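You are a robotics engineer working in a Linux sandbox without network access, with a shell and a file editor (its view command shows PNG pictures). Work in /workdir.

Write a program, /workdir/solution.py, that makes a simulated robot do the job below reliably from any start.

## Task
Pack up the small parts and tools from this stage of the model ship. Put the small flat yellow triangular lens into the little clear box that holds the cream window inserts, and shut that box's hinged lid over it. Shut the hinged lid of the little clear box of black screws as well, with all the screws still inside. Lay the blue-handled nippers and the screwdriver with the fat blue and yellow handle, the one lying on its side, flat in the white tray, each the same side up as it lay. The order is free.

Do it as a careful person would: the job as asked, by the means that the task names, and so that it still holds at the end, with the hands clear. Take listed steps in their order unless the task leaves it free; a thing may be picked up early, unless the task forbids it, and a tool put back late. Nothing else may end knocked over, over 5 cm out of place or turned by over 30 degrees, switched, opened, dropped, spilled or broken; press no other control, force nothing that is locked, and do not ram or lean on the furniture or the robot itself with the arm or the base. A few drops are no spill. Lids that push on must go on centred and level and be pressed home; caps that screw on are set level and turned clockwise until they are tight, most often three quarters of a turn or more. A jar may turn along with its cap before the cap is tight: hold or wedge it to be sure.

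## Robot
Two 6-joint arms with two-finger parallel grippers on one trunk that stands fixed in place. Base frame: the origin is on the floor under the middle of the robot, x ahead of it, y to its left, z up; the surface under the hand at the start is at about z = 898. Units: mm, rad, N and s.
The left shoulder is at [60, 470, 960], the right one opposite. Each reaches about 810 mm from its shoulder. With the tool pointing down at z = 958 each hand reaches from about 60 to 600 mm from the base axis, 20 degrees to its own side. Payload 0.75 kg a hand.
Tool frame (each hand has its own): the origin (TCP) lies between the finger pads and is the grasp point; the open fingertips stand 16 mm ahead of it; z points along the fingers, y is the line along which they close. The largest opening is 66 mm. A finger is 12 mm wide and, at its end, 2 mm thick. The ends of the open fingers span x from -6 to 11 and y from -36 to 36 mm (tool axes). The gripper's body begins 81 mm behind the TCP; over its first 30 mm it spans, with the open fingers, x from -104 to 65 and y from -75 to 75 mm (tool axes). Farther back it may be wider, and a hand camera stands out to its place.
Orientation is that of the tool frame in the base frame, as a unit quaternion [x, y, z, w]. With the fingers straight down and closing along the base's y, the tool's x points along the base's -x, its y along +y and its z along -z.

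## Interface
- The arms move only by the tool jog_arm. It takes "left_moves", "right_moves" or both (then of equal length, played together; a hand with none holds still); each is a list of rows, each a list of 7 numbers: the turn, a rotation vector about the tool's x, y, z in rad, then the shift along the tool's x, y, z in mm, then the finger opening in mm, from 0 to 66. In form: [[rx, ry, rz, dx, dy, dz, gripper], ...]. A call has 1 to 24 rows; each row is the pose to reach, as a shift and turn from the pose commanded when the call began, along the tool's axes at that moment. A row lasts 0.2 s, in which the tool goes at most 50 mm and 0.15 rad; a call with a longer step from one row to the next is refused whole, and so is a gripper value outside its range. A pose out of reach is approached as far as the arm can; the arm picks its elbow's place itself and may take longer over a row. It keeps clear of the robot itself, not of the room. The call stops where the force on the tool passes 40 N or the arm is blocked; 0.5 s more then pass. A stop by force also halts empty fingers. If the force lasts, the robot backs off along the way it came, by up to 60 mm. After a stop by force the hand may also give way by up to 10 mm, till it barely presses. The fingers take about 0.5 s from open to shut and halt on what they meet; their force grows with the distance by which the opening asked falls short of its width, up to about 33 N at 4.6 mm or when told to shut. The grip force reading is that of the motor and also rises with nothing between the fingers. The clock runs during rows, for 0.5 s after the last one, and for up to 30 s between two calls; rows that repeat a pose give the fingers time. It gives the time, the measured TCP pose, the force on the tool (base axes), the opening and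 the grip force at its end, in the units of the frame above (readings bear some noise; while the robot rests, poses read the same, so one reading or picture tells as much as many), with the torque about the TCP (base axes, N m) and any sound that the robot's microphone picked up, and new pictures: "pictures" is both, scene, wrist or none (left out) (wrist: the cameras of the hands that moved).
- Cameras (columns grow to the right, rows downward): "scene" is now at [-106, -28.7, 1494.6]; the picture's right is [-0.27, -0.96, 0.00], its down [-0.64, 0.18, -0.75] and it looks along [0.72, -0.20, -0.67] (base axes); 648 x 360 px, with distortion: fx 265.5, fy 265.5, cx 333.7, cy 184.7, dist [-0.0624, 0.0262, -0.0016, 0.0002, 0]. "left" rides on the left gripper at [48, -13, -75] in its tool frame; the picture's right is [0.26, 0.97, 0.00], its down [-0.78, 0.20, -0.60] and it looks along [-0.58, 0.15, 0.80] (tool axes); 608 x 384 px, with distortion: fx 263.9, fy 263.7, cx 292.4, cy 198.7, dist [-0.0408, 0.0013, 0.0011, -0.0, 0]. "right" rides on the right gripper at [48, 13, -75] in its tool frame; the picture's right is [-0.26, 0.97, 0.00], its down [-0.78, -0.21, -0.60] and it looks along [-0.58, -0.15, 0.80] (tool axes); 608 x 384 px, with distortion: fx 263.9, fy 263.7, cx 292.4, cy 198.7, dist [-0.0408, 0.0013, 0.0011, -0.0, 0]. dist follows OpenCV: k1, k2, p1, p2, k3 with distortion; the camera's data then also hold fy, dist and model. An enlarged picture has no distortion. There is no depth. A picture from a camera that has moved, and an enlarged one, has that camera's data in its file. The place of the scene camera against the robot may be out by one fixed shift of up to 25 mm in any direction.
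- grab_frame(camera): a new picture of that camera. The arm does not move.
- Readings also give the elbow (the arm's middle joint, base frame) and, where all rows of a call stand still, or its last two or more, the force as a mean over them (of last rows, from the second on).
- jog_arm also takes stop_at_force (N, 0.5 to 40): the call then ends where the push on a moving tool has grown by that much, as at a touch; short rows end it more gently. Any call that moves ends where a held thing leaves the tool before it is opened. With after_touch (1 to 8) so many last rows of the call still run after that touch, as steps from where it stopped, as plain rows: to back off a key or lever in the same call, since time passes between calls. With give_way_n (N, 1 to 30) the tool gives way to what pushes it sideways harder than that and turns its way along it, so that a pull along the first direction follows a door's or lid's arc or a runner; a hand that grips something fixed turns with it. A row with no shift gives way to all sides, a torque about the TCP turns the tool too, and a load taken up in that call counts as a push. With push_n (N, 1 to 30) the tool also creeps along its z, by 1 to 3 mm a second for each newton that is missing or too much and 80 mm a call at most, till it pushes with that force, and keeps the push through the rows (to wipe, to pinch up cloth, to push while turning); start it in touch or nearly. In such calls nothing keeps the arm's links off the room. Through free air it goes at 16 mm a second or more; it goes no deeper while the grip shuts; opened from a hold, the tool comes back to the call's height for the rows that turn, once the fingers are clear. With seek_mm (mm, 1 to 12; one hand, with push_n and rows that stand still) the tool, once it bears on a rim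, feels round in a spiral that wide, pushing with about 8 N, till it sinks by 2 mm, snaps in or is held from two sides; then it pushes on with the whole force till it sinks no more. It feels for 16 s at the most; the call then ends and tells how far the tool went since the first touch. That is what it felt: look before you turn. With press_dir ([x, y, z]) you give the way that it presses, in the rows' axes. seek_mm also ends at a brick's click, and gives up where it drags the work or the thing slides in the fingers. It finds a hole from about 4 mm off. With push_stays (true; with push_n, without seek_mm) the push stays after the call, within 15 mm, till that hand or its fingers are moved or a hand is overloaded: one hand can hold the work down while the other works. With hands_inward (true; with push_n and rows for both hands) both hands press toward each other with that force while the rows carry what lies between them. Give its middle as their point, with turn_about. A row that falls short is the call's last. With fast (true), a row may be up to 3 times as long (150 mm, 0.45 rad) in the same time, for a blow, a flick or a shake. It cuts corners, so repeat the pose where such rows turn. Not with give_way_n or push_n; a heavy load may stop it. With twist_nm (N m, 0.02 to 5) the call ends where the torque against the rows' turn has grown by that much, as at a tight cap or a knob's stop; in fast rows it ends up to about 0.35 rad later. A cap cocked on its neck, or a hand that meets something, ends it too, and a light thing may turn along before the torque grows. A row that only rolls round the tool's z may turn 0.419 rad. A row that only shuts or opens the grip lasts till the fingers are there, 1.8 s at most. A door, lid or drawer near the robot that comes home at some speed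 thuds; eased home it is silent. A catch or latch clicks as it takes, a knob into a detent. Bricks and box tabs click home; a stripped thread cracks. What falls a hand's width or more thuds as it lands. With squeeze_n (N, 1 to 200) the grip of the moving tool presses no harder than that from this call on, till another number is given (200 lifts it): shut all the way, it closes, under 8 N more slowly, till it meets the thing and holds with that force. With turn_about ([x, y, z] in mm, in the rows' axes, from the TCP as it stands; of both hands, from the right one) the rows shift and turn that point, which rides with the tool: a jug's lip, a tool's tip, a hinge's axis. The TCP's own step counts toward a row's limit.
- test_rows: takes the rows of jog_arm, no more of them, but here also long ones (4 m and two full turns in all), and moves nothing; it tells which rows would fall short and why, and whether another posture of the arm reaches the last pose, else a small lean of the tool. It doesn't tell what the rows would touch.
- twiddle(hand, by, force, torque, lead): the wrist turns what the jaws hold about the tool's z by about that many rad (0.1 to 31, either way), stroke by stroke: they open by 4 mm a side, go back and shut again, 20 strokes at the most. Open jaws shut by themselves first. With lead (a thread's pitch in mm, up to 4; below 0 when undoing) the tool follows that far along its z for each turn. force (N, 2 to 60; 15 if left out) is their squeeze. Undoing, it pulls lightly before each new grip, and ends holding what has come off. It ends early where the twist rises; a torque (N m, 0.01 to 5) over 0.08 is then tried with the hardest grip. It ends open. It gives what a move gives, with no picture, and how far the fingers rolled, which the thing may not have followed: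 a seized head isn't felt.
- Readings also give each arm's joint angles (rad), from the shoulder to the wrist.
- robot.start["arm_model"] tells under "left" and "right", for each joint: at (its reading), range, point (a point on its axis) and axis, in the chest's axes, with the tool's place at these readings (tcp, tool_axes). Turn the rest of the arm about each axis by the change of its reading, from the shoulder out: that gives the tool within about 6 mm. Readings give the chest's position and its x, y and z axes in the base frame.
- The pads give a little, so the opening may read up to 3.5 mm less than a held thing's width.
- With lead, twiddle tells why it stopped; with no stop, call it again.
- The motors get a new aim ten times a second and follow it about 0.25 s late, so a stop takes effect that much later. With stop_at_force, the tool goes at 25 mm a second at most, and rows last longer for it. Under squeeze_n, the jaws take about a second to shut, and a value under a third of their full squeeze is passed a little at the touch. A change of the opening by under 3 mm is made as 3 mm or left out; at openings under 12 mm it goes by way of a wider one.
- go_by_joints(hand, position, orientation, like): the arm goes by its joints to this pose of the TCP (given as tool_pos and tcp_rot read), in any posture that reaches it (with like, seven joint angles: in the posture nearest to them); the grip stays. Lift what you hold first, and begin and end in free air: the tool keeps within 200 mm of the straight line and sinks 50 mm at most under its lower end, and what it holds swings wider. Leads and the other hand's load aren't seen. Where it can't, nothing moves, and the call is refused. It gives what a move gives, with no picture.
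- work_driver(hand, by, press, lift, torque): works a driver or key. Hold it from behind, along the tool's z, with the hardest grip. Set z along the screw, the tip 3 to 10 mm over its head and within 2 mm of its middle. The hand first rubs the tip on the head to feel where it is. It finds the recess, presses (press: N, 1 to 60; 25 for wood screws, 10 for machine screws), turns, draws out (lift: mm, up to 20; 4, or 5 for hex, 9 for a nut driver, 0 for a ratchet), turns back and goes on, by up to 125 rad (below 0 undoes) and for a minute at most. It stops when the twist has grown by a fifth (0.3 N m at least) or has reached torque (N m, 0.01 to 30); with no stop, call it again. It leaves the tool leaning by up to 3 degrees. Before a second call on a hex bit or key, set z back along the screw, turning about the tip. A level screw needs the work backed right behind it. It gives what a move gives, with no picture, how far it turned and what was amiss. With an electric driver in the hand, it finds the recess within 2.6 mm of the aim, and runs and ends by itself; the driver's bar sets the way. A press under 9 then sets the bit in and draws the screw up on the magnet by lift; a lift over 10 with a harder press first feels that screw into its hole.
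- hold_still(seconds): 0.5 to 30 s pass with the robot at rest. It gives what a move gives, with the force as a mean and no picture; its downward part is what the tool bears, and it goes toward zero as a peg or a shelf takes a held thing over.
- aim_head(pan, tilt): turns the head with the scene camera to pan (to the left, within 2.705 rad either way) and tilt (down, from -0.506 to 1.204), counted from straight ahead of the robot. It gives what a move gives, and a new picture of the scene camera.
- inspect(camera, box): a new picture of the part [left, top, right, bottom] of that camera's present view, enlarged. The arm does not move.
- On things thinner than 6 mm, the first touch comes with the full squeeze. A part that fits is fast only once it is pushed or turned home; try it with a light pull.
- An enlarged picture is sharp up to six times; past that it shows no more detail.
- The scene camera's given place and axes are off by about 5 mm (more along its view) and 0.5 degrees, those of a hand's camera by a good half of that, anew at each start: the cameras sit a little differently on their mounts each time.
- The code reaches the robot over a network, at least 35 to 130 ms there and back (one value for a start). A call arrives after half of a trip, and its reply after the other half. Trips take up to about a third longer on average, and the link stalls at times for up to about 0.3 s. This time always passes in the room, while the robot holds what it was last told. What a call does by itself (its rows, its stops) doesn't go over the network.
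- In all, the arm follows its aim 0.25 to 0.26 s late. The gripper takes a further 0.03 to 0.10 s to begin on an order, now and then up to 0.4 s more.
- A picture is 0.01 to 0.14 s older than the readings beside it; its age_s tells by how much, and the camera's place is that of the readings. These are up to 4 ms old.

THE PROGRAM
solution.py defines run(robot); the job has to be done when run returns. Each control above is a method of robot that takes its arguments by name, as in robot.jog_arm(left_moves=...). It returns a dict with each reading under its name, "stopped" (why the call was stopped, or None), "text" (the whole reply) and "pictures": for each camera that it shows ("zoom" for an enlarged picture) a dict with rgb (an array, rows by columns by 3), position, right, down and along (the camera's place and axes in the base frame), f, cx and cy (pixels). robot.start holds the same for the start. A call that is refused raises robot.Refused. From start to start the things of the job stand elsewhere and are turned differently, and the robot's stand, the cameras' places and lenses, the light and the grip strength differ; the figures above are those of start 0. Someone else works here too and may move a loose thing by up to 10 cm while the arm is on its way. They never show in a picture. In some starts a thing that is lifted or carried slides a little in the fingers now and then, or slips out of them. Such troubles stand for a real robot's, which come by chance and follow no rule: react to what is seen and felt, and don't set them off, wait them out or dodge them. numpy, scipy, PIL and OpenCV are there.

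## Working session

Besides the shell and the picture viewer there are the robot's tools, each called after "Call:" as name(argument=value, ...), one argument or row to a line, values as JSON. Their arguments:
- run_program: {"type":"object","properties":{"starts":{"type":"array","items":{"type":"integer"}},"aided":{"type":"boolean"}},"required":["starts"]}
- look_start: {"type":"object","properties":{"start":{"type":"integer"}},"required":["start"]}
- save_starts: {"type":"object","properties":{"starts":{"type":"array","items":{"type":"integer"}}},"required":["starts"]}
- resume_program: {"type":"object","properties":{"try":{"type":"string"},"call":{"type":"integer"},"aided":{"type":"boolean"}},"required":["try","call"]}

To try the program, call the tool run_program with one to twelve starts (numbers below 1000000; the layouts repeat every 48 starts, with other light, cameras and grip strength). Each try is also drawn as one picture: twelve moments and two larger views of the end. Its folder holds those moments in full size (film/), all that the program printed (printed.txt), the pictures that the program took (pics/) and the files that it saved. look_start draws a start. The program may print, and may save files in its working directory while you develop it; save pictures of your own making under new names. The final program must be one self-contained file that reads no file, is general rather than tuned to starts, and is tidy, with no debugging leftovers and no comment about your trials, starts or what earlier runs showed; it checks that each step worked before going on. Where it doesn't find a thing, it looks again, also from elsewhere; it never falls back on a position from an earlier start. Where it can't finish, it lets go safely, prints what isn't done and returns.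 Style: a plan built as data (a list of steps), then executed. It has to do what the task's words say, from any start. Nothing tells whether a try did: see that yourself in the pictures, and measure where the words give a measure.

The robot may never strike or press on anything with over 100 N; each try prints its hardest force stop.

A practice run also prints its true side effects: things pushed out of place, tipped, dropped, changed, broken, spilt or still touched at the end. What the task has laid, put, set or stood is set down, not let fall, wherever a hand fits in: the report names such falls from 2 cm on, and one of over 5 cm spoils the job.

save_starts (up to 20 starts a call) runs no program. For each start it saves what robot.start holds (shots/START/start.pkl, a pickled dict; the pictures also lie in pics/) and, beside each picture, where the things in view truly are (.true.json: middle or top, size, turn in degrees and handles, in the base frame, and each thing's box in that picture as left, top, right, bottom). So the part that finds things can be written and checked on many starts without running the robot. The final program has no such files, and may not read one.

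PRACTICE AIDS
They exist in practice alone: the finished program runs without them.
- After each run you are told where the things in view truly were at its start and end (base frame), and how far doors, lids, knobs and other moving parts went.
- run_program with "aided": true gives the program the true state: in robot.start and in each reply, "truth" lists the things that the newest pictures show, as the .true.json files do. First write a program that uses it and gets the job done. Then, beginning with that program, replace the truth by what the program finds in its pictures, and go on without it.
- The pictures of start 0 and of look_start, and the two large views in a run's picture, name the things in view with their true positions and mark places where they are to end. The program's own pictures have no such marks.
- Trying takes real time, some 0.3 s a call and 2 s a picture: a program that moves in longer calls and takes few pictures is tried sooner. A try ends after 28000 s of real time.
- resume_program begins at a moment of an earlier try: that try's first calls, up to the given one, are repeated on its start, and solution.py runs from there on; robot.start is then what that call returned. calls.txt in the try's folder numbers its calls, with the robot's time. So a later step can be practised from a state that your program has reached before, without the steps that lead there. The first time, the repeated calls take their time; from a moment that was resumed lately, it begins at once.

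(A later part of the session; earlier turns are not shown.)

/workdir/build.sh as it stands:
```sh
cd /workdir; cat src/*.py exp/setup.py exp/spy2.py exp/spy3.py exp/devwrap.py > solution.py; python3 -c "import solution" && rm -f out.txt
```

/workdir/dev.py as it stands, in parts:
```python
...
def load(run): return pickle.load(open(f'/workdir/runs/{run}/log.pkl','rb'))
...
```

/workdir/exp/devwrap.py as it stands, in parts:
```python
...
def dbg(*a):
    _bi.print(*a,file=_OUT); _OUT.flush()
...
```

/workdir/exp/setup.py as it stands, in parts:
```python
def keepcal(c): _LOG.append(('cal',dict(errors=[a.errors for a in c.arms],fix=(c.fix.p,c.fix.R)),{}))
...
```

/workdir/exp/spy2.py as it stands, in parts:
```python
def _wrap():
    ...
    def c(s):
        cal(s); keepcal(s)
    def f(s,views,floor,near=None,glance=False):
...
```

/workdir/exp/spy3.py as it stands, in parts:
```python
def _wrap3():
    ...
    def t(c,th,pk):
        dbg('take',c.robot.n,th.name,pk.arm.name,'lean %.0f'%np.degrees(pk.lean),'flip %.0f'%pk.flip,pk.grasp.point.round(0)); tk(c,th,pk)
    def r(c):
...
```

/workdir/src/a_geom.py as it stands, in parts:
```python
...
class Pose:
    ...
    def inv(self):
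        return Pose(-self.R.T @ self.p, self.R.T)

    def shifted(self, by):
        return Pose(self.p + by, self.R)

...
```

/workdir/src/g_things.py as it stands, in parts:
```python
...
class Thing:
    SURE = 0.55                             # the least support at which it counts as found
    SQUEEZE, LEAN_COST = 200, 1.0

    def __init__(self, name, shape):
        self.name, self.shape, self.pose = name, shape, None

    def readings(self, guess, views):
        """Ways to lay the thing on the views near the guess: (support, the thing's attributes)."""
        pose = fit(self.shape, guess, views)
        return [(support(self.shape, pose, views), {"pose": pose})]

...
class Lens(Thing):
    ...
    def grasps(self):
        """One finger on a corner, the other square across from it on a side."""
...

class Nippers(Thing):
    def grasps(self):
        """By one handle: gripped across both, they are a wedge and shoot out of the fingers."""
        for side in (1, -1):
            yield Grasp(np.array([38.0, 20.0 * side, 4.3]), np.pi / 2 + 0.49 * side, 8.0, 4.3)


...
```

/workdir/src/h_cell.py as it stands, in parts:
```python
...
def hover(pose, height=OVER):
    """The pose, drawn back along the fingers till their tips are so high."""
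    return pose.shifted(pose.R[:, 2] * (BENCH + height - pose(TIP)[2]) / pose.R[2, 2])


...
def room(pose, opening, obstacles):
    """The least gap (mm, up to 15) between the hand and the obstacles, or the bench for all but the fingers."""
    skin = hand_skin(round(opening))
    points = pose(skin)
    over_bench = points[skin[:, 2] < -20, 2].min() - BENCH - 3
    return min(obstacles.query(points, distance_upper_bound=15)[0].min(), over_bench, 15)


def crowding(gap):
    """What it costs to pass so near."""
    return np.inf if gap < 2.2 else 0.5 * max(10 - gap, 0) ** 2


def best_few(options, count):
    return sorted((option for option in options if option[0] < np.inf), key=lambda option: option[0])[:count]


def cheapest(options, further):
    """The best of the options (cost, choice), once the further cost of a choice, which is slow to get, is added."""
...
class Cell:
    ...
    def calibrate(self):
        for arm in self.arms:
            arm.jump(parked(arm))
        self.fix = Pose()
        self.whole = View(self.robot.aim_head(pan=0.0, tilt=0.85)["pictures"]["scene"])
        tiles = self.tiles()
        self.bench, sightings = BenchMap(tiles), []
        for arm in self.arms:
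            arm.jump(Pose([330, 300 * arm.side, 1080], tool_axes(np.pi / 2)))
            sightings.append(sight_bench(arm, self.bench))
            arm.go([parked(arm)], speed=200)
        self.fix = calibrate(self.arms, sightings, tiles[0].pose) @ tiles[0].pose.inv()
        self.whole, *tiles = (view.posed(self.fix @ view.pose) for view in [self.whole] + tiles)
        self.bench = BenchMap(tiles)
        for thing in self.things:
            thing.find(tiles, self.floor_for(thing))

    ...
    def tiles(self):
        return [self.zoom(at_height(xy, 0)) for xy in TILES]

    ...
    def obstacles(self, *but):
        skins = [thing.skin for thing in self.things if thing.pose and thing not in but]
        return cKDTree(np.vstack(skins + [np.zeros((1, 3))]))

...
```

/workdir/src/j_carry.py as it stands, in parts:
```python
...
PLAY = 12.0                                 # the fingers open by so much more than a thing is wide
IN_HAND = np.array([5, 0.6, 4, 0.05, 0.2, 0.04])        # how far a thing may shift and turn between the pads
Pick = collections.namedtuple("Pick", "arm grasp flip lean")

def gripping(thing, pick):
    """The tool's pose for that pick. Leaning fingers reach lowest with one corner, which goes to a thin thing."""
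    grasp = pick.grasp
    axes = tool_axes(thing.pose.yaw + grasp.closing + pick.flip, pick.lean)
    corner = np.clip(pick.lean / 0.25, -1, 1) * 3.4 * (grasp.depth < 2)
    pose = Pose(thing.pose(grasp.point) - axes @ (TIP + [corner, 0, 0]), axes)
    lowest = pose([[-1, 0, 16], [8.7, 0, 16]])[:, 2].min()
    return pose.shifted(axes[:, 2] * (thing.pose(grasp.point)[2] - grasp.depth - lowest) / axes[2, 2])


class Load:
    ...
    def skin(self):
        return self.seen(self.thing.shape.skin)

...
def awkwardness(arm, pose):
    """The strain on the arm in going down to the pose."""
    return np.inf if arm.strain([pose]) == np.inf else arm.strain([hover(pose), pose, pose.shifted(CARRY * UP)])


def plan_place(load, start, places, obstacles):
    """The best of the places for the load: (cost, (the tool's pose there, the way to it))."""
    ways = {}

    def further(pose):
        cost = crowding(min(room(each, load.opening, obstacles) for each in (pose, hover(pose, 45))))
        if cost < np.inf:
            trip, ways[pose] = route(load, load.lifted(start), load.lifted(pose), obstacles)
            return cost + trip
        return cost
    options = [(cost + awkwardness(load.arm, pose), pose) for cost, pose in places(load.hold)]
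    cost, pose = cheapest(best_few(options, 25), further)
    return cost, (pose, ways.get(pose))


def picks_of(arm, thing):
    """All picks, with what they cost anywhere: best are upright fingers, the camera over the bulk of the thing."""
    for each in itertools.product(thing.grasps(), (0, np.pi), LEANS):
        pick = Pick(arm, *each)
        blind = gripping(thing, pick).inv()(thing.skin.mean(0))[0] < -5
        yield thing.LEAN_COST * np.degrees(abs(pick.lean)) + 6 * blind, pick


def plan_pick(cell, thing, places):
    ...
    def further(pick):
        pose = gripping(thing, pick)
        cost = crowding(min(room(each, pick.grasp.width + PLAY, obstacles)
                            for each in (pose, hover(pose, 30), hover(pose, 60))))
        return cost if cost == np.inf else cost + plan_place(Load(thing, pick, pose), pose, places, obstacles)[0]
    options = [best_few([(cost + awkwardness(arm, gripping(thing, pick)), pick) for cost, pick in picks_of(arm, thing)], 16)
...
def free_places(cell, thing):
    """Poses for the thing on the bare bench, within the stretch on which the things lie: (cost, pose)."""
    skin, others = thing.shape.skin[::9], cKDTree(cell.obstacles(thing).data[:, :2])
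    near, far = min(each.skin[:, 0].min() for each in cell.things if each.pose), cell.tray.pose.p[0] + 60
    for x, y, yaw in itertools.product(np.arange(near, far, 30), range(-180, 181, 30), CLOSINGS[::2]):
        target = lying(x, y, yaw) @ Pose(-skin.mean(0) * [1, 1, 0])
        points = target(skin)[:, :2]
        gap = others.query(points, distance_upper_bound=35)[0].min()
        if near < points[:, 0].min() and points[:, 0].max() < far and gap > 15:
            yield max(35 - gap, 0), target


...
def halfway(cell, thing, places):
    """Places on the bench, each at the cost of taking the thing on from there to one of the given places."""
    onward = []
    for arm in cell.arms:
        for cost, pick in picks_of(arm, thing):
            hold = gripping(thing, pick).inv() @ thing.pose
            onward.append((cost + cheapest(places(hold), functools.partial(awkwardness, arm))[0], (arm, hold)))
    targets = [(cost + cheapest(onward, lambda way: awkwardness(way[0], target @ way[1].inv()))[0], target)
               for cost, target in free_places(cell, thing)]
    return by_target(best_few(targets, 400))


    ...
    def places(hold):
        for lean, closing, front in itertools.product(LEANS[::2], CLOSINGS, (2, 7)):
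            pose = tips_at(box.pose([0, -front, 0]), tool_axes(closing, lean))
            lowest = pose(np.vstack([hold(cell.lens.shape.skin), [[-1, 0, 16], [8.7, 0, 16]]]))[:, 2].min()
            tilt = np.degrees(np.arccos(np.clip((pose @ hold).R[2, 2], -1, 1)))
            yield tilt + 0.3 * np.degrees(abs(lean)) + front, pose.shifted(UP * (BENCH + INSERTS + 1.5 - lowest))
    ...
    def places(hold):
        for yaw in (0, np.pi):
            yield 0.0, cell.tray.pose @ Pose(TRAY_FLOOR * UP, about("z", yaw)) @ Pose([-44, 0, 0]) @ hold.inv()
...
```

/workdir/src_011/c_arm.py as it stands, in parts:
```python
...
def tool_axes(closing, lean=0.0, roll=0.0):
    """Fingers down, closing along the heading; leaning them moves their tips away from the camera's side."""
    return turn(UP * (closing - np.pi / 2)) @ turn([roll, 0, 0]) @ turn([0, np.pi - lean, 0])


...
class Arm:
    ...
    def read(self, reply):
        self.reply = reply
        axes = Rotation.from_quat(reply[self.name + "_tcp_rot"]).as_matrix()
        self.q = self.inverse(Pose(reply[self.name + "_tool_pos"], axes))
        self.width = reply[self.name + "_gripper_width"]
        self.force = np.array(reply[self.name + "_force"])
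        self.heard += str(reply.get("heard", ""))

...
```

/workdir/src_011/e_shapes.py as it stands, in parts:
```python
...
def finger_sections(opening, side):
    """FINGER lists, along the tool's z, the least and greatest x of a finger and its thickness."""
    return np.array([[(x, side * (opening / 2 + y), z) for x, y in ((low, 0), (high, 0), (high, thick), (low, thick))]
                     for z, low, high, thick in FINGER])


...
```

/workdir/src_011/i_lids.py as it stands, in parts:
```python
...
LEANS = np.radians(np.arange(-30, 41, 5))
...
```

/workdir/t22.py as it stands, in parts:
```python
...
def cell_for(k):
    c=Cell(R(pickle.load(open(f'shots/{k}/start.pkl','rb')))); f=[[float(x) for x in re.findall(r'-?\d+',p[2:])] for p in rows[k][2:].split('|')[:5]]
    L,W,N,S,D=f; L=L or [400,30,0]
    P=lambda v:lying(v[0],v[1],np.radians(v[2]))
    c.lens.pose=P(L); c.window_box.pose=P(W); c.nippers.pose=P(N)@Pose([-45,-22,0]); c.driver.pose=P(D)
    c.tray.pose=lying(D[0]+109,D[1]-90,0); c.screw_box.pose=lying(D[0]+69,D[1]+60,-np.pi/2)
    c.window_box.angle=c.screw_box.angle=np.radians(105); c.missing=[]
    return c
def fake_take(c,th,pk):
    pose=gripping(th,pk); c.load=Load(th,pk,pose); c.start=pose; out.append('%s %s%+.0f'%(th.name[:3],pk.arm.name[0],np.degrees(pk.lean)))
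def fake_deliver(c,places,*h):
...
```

View /workdir/v/a.png

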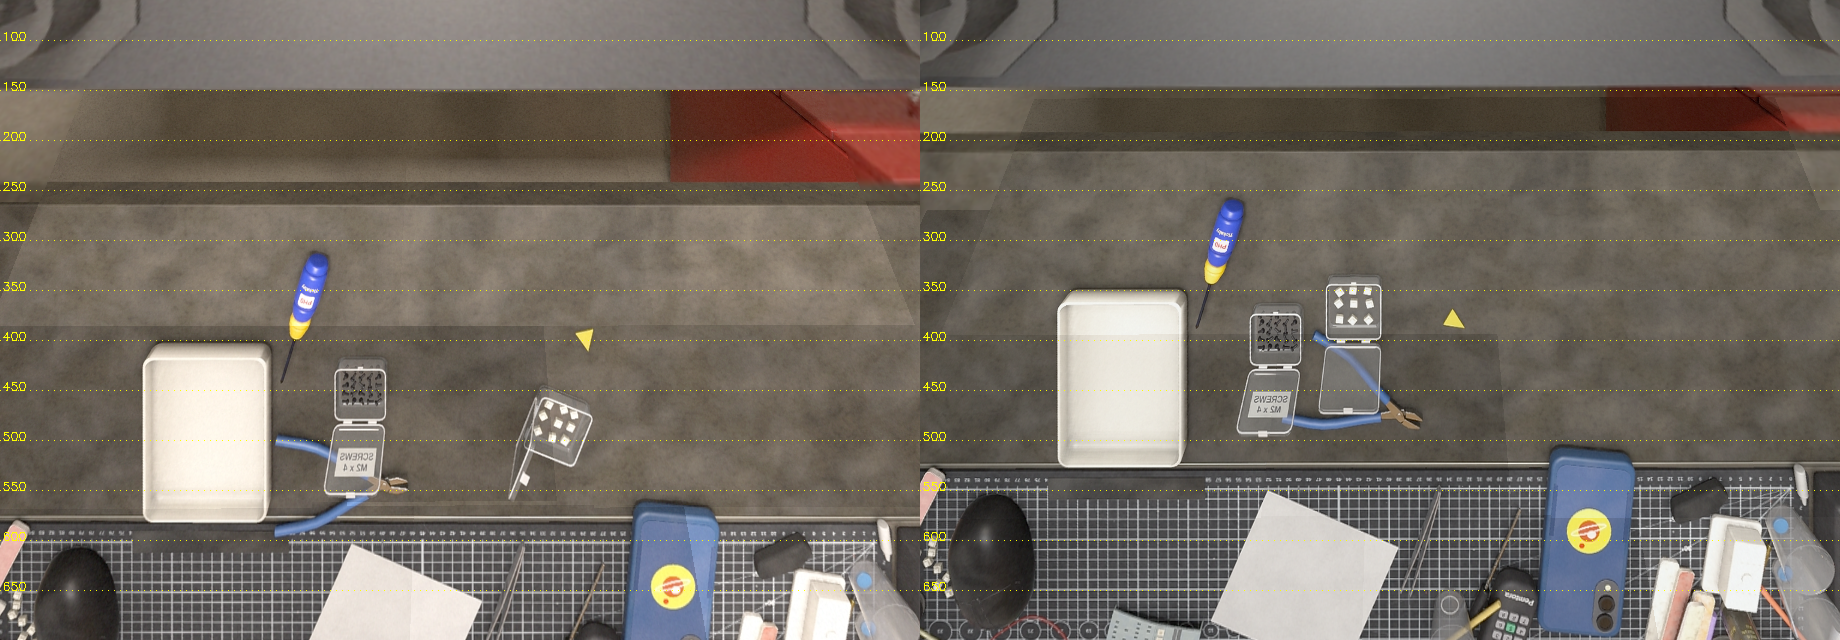

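```bash
cd /workdir && python3 - <<'E'
p='/workdir/src/j_carry.py'; s=open(p).read()
s=s.replace('"arm grasp flip lean")','"arm grasp flip lean roll")')
s=s.replace('''    axes = tool_axes(thing.pose.yaw + grasp.closing + pick.flip, pick.lean)
''','''    axes = tool_axes(thing.pose.yaw + grasp.closing + pick.flip, pick.lean, pick.roll)
''')
s=s.replace('''    lowest = pose([[-1, 0, 16], [8.7, 0, 16]])[:, 2].min()
    return pose.shifted(axes[:, 2] * (thing.pose(grasp.point)[2] - grasp.depth - lowest) / axes[2, 2])
''','''    lowest = pose([finger_sections(grasp.width + PLAY, side)[0] for side in (1, -1)])[..., 2].min()
    depth = min(grasp.depth + abs(pick.roll) * grasp.width, grasp.point[2])
    return pose.shifted(axes[:, 2] * (thing.pose(grasp.point)[2] - depth - lowest) / axes[2, 2])
''')
s=s.replace('''    for each in itertools.product(thing.grasps(), (0, np.pi), LEANS):
''','''    for each in itertools.product(thing.grasps(), (0, np.pi), LEANS, thing.ROLLS):
''')
s=s.replace("+ 6 * blind, pick","+ 150 * abs(pick.roll) + 6 * blind, pick")
s=s.replace('''def plan_place(load, start, places, obstacles):
    """The best of the places for the load: (cost, (the tool's pose there, the way to it))."""
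    ways = {}

    def further(pose):
        cost = crowding(min(room(each, load.opening, obstacles) for each in (pose, hover(pose, 45))))
''','''def tightness(pose, opening, obstacles):
    """The cost of what is near the hand as it goes down to the pose."""
    return crowding(min(room(each, opening, obstacles) for each in (pose, hover(pose, 30), hover(pose, 60))))


def plan_place(load, start, places, obstacles):
    """The best of the places for the load: (cost, (the tool's pose there, the way to it))."""
    ways = {}

    def further(pose):
        cost = tightness(pose, load.opening, obstacles)
''')
s=s.replace('''        cost = crowding(min(room(each, pick.grasp.width + PLAY, obstacles)
                            for each in (pose, hover(pose, 30), hover(pose, 60))))
''','''        cost = tightness(pose, pick.grasp.width + PLAY, obstacles)
''')
s=s.replace('''    onward = []
    for arm in cell.arms:
        for cost, pick in picks_of(arm, thing):
            hold = gripping(thing, pick).inv() @ thing.pose
            onward.append((cost + cheapest(places(hold), functools.partial(awkwardness, arm))[0], (arm, hold)))
''','''    onward, obstacles = [], cell.obstacles(thing)
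    for arm in cell.arms:
        for cost, pick in best_few(picks_of(arm, thing), 60):
            hold = gripping(thing, pick).inv() @ thing.pose
            ends = best_few([(extra + awkwardness(arm, pose), pose) for extra, pose in best_few(places(hold), 150)], 25)
            cost += cheapest(ends, lambda pose: tightness(pose, pick.grasp.width + PLAY, obstacles))[0]
            onward.append((cost, (arm, hold)))
''')
s=s.replace('''    near, far = min(each.skin[:, 0].min() for each in cell.things if each.pose), cell.tray.pose.p[0] + 60
''','''    near, far = cell.strip
''')
s=s.replace("Poses for the thing on the bare bench, within the stretch on which the things lie","Poses for the thing on the bare bench, clear of the other things")
open(p,'w').write(s)
p='/workdir/src/g_things.py'; s=open(p).read()
s=s.replace("    SQUEEZE, LEAN_COST = 200, 1.0\n","    SQUEEZE, LEAN_COST, ROLLS = 200, 1.0, (0.0,)\n")
s=s.replace('''class Nippers(Thing):
''','''class Nippers(Thing):
    ROLLS = (0.0, 0.17, -0.17)

''')
open(p,'w').write(s)
p='/workdir/src/h_cell.py'; s=open(p).read()
s=s.replace('''        self.fix = calibrate(self.arms, sightings, tiles[0].pose) @ tiles[0].pose.inv()
''','''        self.fix = calibrate(self.arms, sightings, tiles[0].pose) @ tiles[0].pose.inv()
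        bare = self.fix(np.vstack([points for _, _, points in sum(sightings, [])]))
        self.strip = np.percentile(bare[:, 0], (0.5, 97))       # between these x the bench top is there, and bare
''')
open(p,'w').write(s)
p='/workdir/exp/spy2.py'; s=open(p).read()
s=s.replace("cal(s); keepcal(s)","cal(s); keepcal(s); dbg('strip',s.strip-s.tray.pose.p[0])")
open(p,'w').write(s)
p='/workdir/exp/spy3.py'; s=open(p).read()
s=s.replace("'flip %.0f'%pk.flip,","'roll %.0f flip %.0f'%(np.degrees(pk.roll),pk.flip),")
open(p,'w').write(s)
p='/workdir/t22.py'; s=open(p).read()
s=s.replace("c.missing=[]\n","c.missing=[]; c.strip=c.tray.pose.p[0]+np.array([-203,65])\n").replace("np.degrees(pk.lean)))","np.degrees(pk.lean))+('R' if pk.roll else ''))")
open(p,'w').write(s)
E
sh build.sh
(timeout 560 python3 t22.py '[4,8,11,15,30,27]' > v/p0.txt 2>&1 &) ; timeout 560 python3 t22.py '[20,21,28,29,33,34]' > v/p1.txt 2>&1; sleep 45; cat v/p0.txt v/p1.txt
```

```text
4 lid r25 yel l+0 (4) lid l0 nip l-15 (17 relay 287,60) nip r-15 (3) scr r+0 (6) 4s
8 lid r25 yel l+0 (16) lid l5 nip r+40 (12) scr r+5 (4) 4s
11 lid r20 yel l+0 (57 relay 307,30) yel r+10 (40) lid l30 nip l+40 (16 relay 337,30) nip r-15 (1) scr r+0 (4) 26s
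15 lid r25 yel l+0 (4) lid l0 nip r+25R (2) scr r+0 (0) 2s
30 lid r20 yel l+0 (32) lid l20 nip r+40 (5) scr r+0 (4) 5s
27 lid r25 yel l+0 (21) lid l0 nip r+40 (8) scr r+5 (4) 12s
20 lid l30 yel l-5 (25) lid l0 nip l+35 (32 relay 337,-120) nip r+10 (2) scr r-15 (2) 14s
21 lid r35 yel l+0 (7) lid l0 nip l+40 (34 relay 337,30) nip r-15 (3) scr r+10 (6) 3s
28 lid r25 yel l+0 (5) lid l0 nip r+40R (23) scr r+0 (6) 2s
29 lid r10 yel l+0 (41) lid r40 nip r+35 (3) scr r+0 (3) 8s
33 lid r25 yel l+10 (11) lid l0 nip l+10 (25 relay 337,0) nip r+10 (2) scr r+5 (4) 3s
34 lid r25 yel l+0 (6) lid l0 nip r+40 (2) scr r+0 (6) 2s
```

Call:
run_program(
  starts=[0,1,3,8,20,33],
)

```text
start 0: the program ran to its end; ended at 384 s after 249 calls; force stops 0; side effects: none; picture: runs/012_start0/film.png
truly, at the start (base frame, mm): yellow lens middle [396.0, 116.0, 898.0], turned 36.0 degrees; window box middle [477.0, 83.0, 905.0], turned 158.0 degrees; window box lid middle [463.0, 47.0, 939.0], turned to 105.0 degrees (shut 0.0, open 150.0); screw box lid middle [477.0, -110.0, 938.0], turned to 105.0 degrees (shut 0.0, open 178.0); sprue nippers middle [560.0, -130.0, 902.0], turned -90.0 degrees; parts tray top [480.0, -260.0, 900.0], turned 0.0 degrees; cross-head screwdriver middle [371.0, -170.0, 910.0], turned -17.0 degrees; screw box middle [440.0, -110.0, 905.0], turned -90.0 degrees; window insert middle [458.0, 75.0, 903.0], turned -28.0 degrees; window insert middle [470.0, 70.0, 903.0], turned -63.0 degrees; window insert middle [477.0, 85.0, 903.0], turned -113.0 degrees; window insert middle [481.0, 97.0, 903.0], turned -27.0 degrees; window insert middle [485.0, 64.0, 903.0], turned -69.0 degrees; nipper handle middle [515.0, -139.0, 901.0],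 turned to -0.0 degrees (shut 0.0, open 16.0); parts tray middle [480.0, -260.0, 907.0], turned 0.0 degrees; strip of black tape middle [599.0, -261.0, 900.0], turned -90.0 degrees
truly, at the end (base frame, mm): yellow lens middle [480.0, 90.0, 905.0], turned 103.0 degrees; window box middle [480.0, 86.0, 905.0], turned 157.0 degrees; window box lid middle [479.0, 86.0, 916.0], turned to -0.0 degrees (shut 0.0, open 150.0); screw box lid middle [436.0, -109.0, 917.0], turned to -0.0 degrees (shut 0.0, open 178.0); sprue nippers middle [468.0, -277.0, 905.0], turned -180.0 degrees; parts tray top [477.0, -259.0, 900.0], turned 1.0 degrees; cross-head screwdriver middle [468.0, -257.0, 914.0], turned 0.0 degrees; bridge deck middle [398.0, 613.0, 907.0], turned -90.0 degrees; nipper handle middle [459.0, -232.0, 905.0], turned to -0.0 degrees (shut 0.0, open 16.0); parts tray middle [477.0, -259.0, 907.0], turned 1.0 degrees; small screw middle [420.0, -125.0, 903.0], turned 139.0 degrees; water bottle cap middle [400.0, 810.0, 1051.0], turned -90.0 degrees; pipette middle [593.0, 408.0, 905.0], turned 8.0 degrees; model holder stand middle [610.0, -542.0, 930.0], turned -90.0 degrees; metal ship frame middle [385.0, -780.0, 903.0], turned -90.0 degrees; small screw middle [420.0, -102.0, 903.0], turned -65.0 degrees
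truly, parts that move: window box lid turns from 0 (shut) to 150 (open) degrees: 105 at the start, -0 to 105 on the way, -0 at the end; screw box lid turns from 0 (shut) to 178 (open) degrees: 105 at the start, -0 to 105 on the way, -0 at the end; nipper handle turns from 0 (shut) to 16 (open) degrees: -0 at the start, -0 to -0 on the way, -0 at the end; work light key slides from 0 (shut) to 1 (open) mm: -0 at the start, -0 to -0 on the way, -0 at the end; lamp remote key slides from 0 (shut) to 1 (open) mm: -0 at the start, -0 to -0 on the way, -0 at the end; tweezers leg turns from 0 (shut) to 5 (open) degrees: -0 at the start, -0 to -0 on the way, -0 at the end

start 1: the program ran to its end; ended at 373 s after 218 calls; force stops 0; side effects: none; picture: runs/012_start1/film.png
truly, at the start (base frame, mm): yellow lens middle [381.0, 66.0, 898.0], turned 81.0 degrees; window box middle [364.0, -34.0, 905.0], turned -90.0 degrees; window box lid middle [402.0, -34.0, 939.0], turned to 105.0 degrees (shut 0.0, open 150.0); screw box lid middle [427.0, -110.0, 938.0], turned to 105.0 degrees (shut 0.0, open 178.0); sprue nippers middle [478.0, -36.0, 901.0], turned -111.0 degrees; parts tray top [430.0, -260.0, 900.0], turned 0.0 degrees; cross-head screwdriver middle [321.0, -170.0, 910.0], turned -17.0 degrees; window insert middle [350.0, -21.0, 903.0], turned 78.0 degrees; window insert middle [363.0, -19.0, 903.0], turned 13.0 degrees; small screw middle [373.0, -126.0, 903.0], turned 139.0 degrees; window insert middle [350.0, -35.0, 903.0], turned 84.0 degrees; small screw middle [382.0, -126.0, 903.0], turned -31.0 degrees; small screw middle [374.0, -118.0, 903.0], turned -78.0 degrees; window insert middle [362.0, -34.0, 903.0], turned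 -1.0 degrees; small screw middle [381.0, -118.0, 903.0], turned 148.0 degrees; small screw middle [373.0, -110.0, 903.0], turned 164.0 degrees
truly, at the end (base frame, mm): yellow lens middle [354.0, -32.0, 905.0], turned 151.0 degrees; window box middle [359.0, -35.0, 905.0], turned -91.0 degrees; window box lid middle [360.0, -35.0, 916.0], turned to -0.0 degrees (shut 0.0, open 150.0); screw box lid middle [390.0, -108.0, 917.0], turned to -0.0 degrees (shut 0.0, open 178.0); sprue nippers middle [422.0, -275.0, 905.0], turned -179.0 degrees; parts tray top [430.0, -260.0, 900.0], turned 0.0 degrees; cross-head screwdriver middle [421.0, -254.0, 915.0], turned 0.0 degrees; bridge deck middle [348.0, 613.0, 907.0], turned -90.0 degrees; parts tray middle [430.0, -260.0, 907.0], turned 0.0 degrees; nipper handle middle [412.0, -229.0, 905.0], turned to -0.0 degrees (shut 0.0, open 16.0); port frame screw middle [254.0, -736.0, 913.0], turned to 0.0 degrees (shut 0.0, open 3240.0); white charging plug middle [526.0, 469.0, 900.0], turned 180.0 degrees; pipette middle [543.0, 408.0, 905.0], turned 8.0 degrees; model holder stand middle [560.0, -542.0, 930.0], turned -90.0 degrees; small screw middle [374.0, -124.0, 903.0], turned 139.0 degrees; small screw middle [383.0, -124.0, 903.0], turned -30.0 degrees
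truly, parts that move: window box lid turns from 0 (shut) to 150 (open) degrees: 105 at the start, -0 to 105 on the way, -0 at the end; screw box lid turns from 0 (shut) to 178 (open) degrees: 105 at the start, -0 to 105 on the way, -0 at the end; work light key slides from 0 (shut) to 1 (open) mm: -0 at the start, -0 to -0 on the way, -0 at the end; lamp remote key slides from 0 (shut) to 1 (open) mm: -0 at the start, -0 to -0 on the way, -0 at the end; nipper handle turns from 0 (shut) to 16 (open) degrees: -0 at the start, -0 to -0 on the way, -0 at the end; tweezers leg turns from 0 (shut) to 5 (open) degrees: -0 at the start, -0 to -0 on the way, -0 at the end; port frame screw turns from 0 (shut) to 3240 (open) degrees: 0 at the start, 0 to 0 on the way, 0 at the end

start 3: the program ran to its end; ended at 428 s after 273 calls; force stops 0; side effects: none; picture: runs/012_start3/film.png
truly, at the start (base frame, mm): yellow lens middle [475.0, -8.0, 898.0], turned 131.0 degrees; window box middle [372.0, 25.0, 905.0], turned -137.0 degrees; window box lid middle [398.0, -3.0, 939.0], turned to 105.0 degrees (shut 0.0, open 150.0); screw box lid middle [477.0, -60.0, 938.0], turned to 105.0 degrees (shut 0.0, open 178.0); sprue nippers middle [560.0, -80.0, 902.0], turned -90.0 degrees; parts tray top [480.0, -210.0, 900.0], turned 0.0 degrees; cross-head screwdriver middle [371.0, -120.0, 910.0], turned -17.0 degrees; window insert middle [353.0, 24.0, 903.0], turned -13.0 degrees; window insert middle [361.0, 35.0, 903.0], turned 38.0 degrees; window insert middle [360.0, 16.0, 903.0], turned -9.0 degrees; window insert middle [372.0, 44.0, 903.0], turned 31.0 degrees; window insert middle [371.0, 26.0, 903.0], turned -48.0 degrees; window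 insert middle [382.0, 36.0, 903.0], turned -33.0 degrees; window insert middle [371.0, 5.0, 903.0], turned 37.0 degrees; window insert middle [381.0, 13.0, 903.0], turned 2.0 degrees; window insert middle [392.0, 24.0, 903.0], turned -4.0 degrees
truly, at the end (base frame, mm): yellow lens middle [364.0, 29.0, 905.0], turned 68.0 degrees; window box middle [372.0, 26.0, 905.0], turned -136.0 degrees; window box lid middle [372.0, 26.0, 916.0], turned to -0.0 degrees (shut 0.0, open 150.0); screw box lid middle [432.0, -61.0, 917.0], turned to -0.0 degrees (shut 0.0, open 178.0); sprue nippers middle [474.0, -226.0, 905.0], turned 180.0 degrees; parts tray top [480.0, -210.0, 900.0], turned 0.0 degrees; cross-head screwdriver middle [474.0, -205.0, 915.0], turned -2.0 degrees; bridge deck middle [398.0, 663.0, 907.0], turned -90.0 degrees; parts tray middle [480.0, -210.0, 907.0], turned 0.0 degrees; metal ship frame middle [385.0, -730.0, 903.0], turned -90.0 degrees; nipper handle middle [464.0, -181.0, 905.0], turned to -0.0 degrees (shut 0.0, open 16.0); model holder stand middle [610.0, -492.0, 930.0], turned -90.0 degrees
truly, parts that move: window box lid turns from 0 (shut) to 150 (open) degrees: 105 at the start, -0 to 105 on the way, -0 at the end; screw box lid turns from 0 (shut) to 178 (open) degrees: 105 at the start, -0 to 105 on the way, -0 at the end; nipper handle turns from 0 (shut) to 16 (open) degrees: -0 at the start, -0 to -0 on the way, -0 at the end
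put the lens in the box of inserts: the yellow lens isn't where it was

start 8: the program ran to its end; ended at 422 s after 285 calls; force stops 0; side effects: none; picture: runs/012_start8/film.png
truly, at the start (base frame, mm): yellow lens middle [406.0, 73.0, 898.0], turned 10.0 degrees; window box middle [506.0, 202.0, 905.0], turned -32.0 degrees; window box lid middle [526.0, 235.0, 939.0], turned to 105.0 degrees (shut 0.0, open 150.0); screw box lid middle [477.0, -60.0, 938.0], turned to 105.0 degrees (shut 0.0, open 178.0); sprue nippers middle [465.0, 74.0, 901.0], turned 77.0 degrees; parts tray top [480.0, -210.0, 900.0], turned 0.0 degrees; cross-head screwdriver middle [371.0, -120.0, 910.0], turned -17.0 degrees; small screw middle [424.0, -68.0, 903.0], turned -78.0 degrees; small screw middle [432.0, -76.0, 903.0], turned -31.0 degrees; small screw middle [432.0, -60.0, 903.0], turned 130.0 degrees; small screw middle [431.0, -68.0, 903.0], turned 148.0 degrees; small screw middle [440.0, -60.0, 903.0], turned -125.0 degrees; small screw middle [440.0, -68.0, 903.0], turned 152.0 degrees; screw box middle [440.0, -60.0, 905.0], turned -90.0 degrees; small screw middle [439.0, -52.0, 903.0], turned -179.0 degrees; small screw middle [456.0, -77.0, 903.0], turned -84.0 degrees
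truly, at the end (base frame, mm): yellow lens middle [507.0, 203.0, 905.0], turned 55.0 degrees; window box middle [504.0, 198.0, 905.0], turned -32.0 degrees; window box lid middle [505.0, 198.0, 916.0], turned to -0.0 degrees (shut 0.0, open 150.0); screw box lid middle [439.0, -57.0, 917.0], turned to -0.0 degrees (shut 0.0, open 178.0); sprue nippers middle [472.0, -185.0, 905.0], turned -4.0 degrees; parts tray top [480.0, -210.0, 900.0], turned 0.0 degrees; cross-head screwdriver middle [472.0, -204.0, 914.0], turned 176.0 degrees; bridge deck middle [398.0, 663.0, 907.0], turned -90.0 degrees; nipper handle middle [478.0, -231.0, 905.0], turned to -0.0 degrees (shut 0.0, open 16.0); metal ship frame middle [385.0, -730.0, 903.0], turned -90.0 degrees; parts tray middle [480.0, -210.0, 907.0], turned 0.0 degrees; window insert middle [491.0, 205.0, 903.0], turned 71.0 degrees; window insert middle [486.0, 193.0, 903.0], turned 136.0 degrees; model holder stand middle [610.0, -492.0, 930.0], turned -90.0 degrees; window insert middle [514.0, 210.0, 903.0], turned 106.0 degrees; window insert middle [504.0, 196.0, 903.0], turned 57.0 degrees
truly, parts that move: window box lid turns from 0 (shut) to 150 (open) degrees: 105 at the start, -0 to 105 on the way, -0 at the end; screw box lid turns from 0 (shut) to 178 (open) degrees: 105 at the start, -0 to 105 on the way, -0 at the end; nipper handle turns from 0 (shut) to 16 (open) degrees: -0 at the start, -0 to -0 on the way, -0 at the end; tweezers leg turns from 0 (shut) to 5 (open) degrees: -0 at the start, -0 to -0 on the way, -0 at the end
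put the lens in the box of inserts: the yellow lens isn't where it was

start 20: the program ran to its end; ended at 395 s after 235 calls; force stops 0; side effects: none; picture: runs/012_start20/film.png
truly, at the start (base frame, mm): yellow lens middle [515.0, 177.0, 898.0], turned 48.0 degrees; window box middle [377.0, 145.0, 905.0], turned -79.0 degrees; window box lid middle [415.0, 152.0, 939.0], turned to 105.0 degrees (shut 0.0, open 150.0); screw box lid middle [477.0, 40.0, 938.0], turned to 105.0 degrees (shut 0.0, open 178.0); sprue nippers middle [537.0, 48.0, 901.0], turned -75.0 degrees; parts tray top [480.0, -110.0, 900.0], turned 0.0 degrees; cross-head screwdriver middle [371.0, -20.0, 910.0], turned -17.0 degrees; window insert middle [361.0, 155.0, 903.0], turned 89.0 degrees; window insert middle [363.0, 141.0, 903.0], turned 95.0 degrees; window insert middle [373.0, 160.0, 903.0], turned 24.0 degrees; window insert middle [376.0, 144.0, 903.0], turned 10.0 degrees; window insert middle [367.0, 128.0, 903.0], turned 44.0 degrees; window insert middle [389.0, 161.0, 903.0], turned 53.0 degrees; window insert middle [378.0, 130.0, 903.0], turned 48.0 degrees; window insert middle [392.0, 146.0, 903.0], turned 59.0 degrees; window insert middle [394.0, 133.0, 903.0], turned 95.0 degrees
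truly, at the end (base frame, mm): yellow lens middle [370.0, 147.0, 905.0], turned 65.0 degrees; window box middle [375.0, 143.0, 905.0], turned -79.0 degrees; window box lid middle [376.0, 143.0, 916.0], turned to -0.0 degrees (shut 0.0, open 150.0); screw box lid middle [435.0, 41.0, 917.0], turned to -0.0 degrees (shut 0.0, open 178.0); sprue nippers middle [476.0, -125.0, 905.0], turned 178.0 degrees; parts tray top [480.0, -110.0, 900.0], turned 0.0 degrees; cross-head screwdriver middle [476.0, -104.0, 914.0], turned -1.0 degrees; metal ship frame middle [385.0, -630.0, 903.0], turned -90.0 degrees; window insert middle [359.0, 153.0, 903.0], turned 89.0 degrees; window insert middle [372.0, 158.0, 903.0], turned 25.0 degrees; window insert middle [387.0, 160.0, 903.0], turned 54.0 degrees; window insert middle [362.0, 139.0, 903.0], turned 96.0 degrees; window insert middle [391.0, 144.0, 903.0], turned 60.0 degrees; window insert middle [366.0, 126.0, 903.0], turned 45.0 degrees; window insert middle [377.0, 128.0, 903.0], turned 49.0 degrees; window insert middle [393.0, 132.0, 903.0], turned 95.0 degrees
truly, parts that move: window box lid turns from 0 (shut) to 150 (open) degrees: 105 at the start, -0 to 105 on the way, -0 at the end; screw box lid turns from 0 (shut) to 178 (open) degrees: 105 at the start, -0 to 105 on the way, -0 at the end; nipper handle turns from 0 (shut) to 16 (open) degrees: -0 at the start, -0 to -0 on the way, -0 at the end; tweezers leg turns from 0 (shut) to 5 (open) degrees: -0 at the start, -0 to -0 on the way, -0 at the end

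start 33: the program ran to its end; ended at 427 s after 279 calls; force stops 0; side effects: none; picture: runs/012_start33/film.png
truly, at the start (base frame, mm): yellow lens middle [341.0, 4.0, 898.0], turned -126.0 degrees; window box middle [381.0, 115.0, 905.0], turned 4.0 degrees; window box lid middle [378.0, 153.0, 939.0], turned to 105.0 degrees (shut 0.0, open 150.0); screw box lid middle [477.0, -60.0, 938.0], turned to 105.0 degrees (shut 0.0, open 178.0); sprue nippers middle [457.0, 93.0, 901.0], turned 90.0 degrees; parts tray top [480.0, -210.0, 900.0], turned 0.0 degrees; cross-head screwdriver middle [371.0, -120.0, 910.0], turned -17.0 degrees; window insert middle [366.0, 128.0, 903.0], turned 137.0 degrees; window insert middle [366.0, 112.0, 903.0], turned 108.0 degrees; window insert middle [369.0, 100.0, 903.0], turned 172.0 degrees; window insert middle [382.0, 113.0, 903.0], turned 93.0 degrees; window insert middle [382.0, 130.0, 903.0], turned 143.0 degrees; window insert middle [383.0, 101.0, 903.0], turned 179.0 degrees; window insert middle [394.0, 130.0, 903.0], turned 178.0 degrees; window insert middle [396.0, 114.0, 903.0], turned 132.0 degrees; window insert middle [396.0, 103.0, 903.0], turned 128.0 degrees
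truly, at the end (base frame, mm): yellow lens middle [386.0, 106.0, 905.0], turned -157.0 degrees; window box middle [382.0, 110.0, 905.0], turned 4.0 degrees; window box lid middle [382.0, 110.0, 916.0], turned to -0.0 degrees (shut 0.0, open 150.0); screw box lid middle [435.0, -61.0, 917.0], turned to -0.0 degrees (shut 0.0, open 178.0); sprue nippers middle [481.0, -192.0, 905.0], turned -1.0 degrees; parts tray top [480.0, -210.0, 900.0], turned 0.0 degrees; cross-head screwdriver middle [481.0, -211.0, 914.0], turned 179.0 degrees; bridge deck middle [398.0, 663.0, 907.0], turned -90.0 degrees; nipper handle middle [490.0, -237.0, 905.0], turned to -0.0 degrees (shut 0.0, open 16.0); parts tray middle [480.0, -210.0, 907.0], turned 0.0 degrees; window insert middle [367.0, 124.0, 903.0], turned 137.0 degrees; metal ship frame middle [385.0, -730.0, 903.0], turned -90.0 degrees; window insert middle [383.0, 126.0, 903.0], turned 143.0 degrees; window insert middle [395.0, 126.0, 903.0], turned 178.0 degrees; window insert middle [367.0, 108.0, 903.0], turned 108.0 degrees; window insert middle [397.0, 111.0, 903.0], turned 132.0 degrees
truly, parts that move: window box lid turns from 0 (shut) to 150 (open) degrees: 105 at the start, -0 to 105 on the way, -0 at the end; screw box lid turns from 0 (shut) to 178 (open) degrees: 105 at the start, -0 to 105 on the way, -0 at the end; nipper handle turns from 0 (shut) to 16 (open) degrees: -0 at the start, -0 to -0 on the way, -0 at the end; tweezers leg turns from 0 (shut) to 5 (open) degrees: -0 at the start, -0 to -0 on the way, -0 at the end
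```

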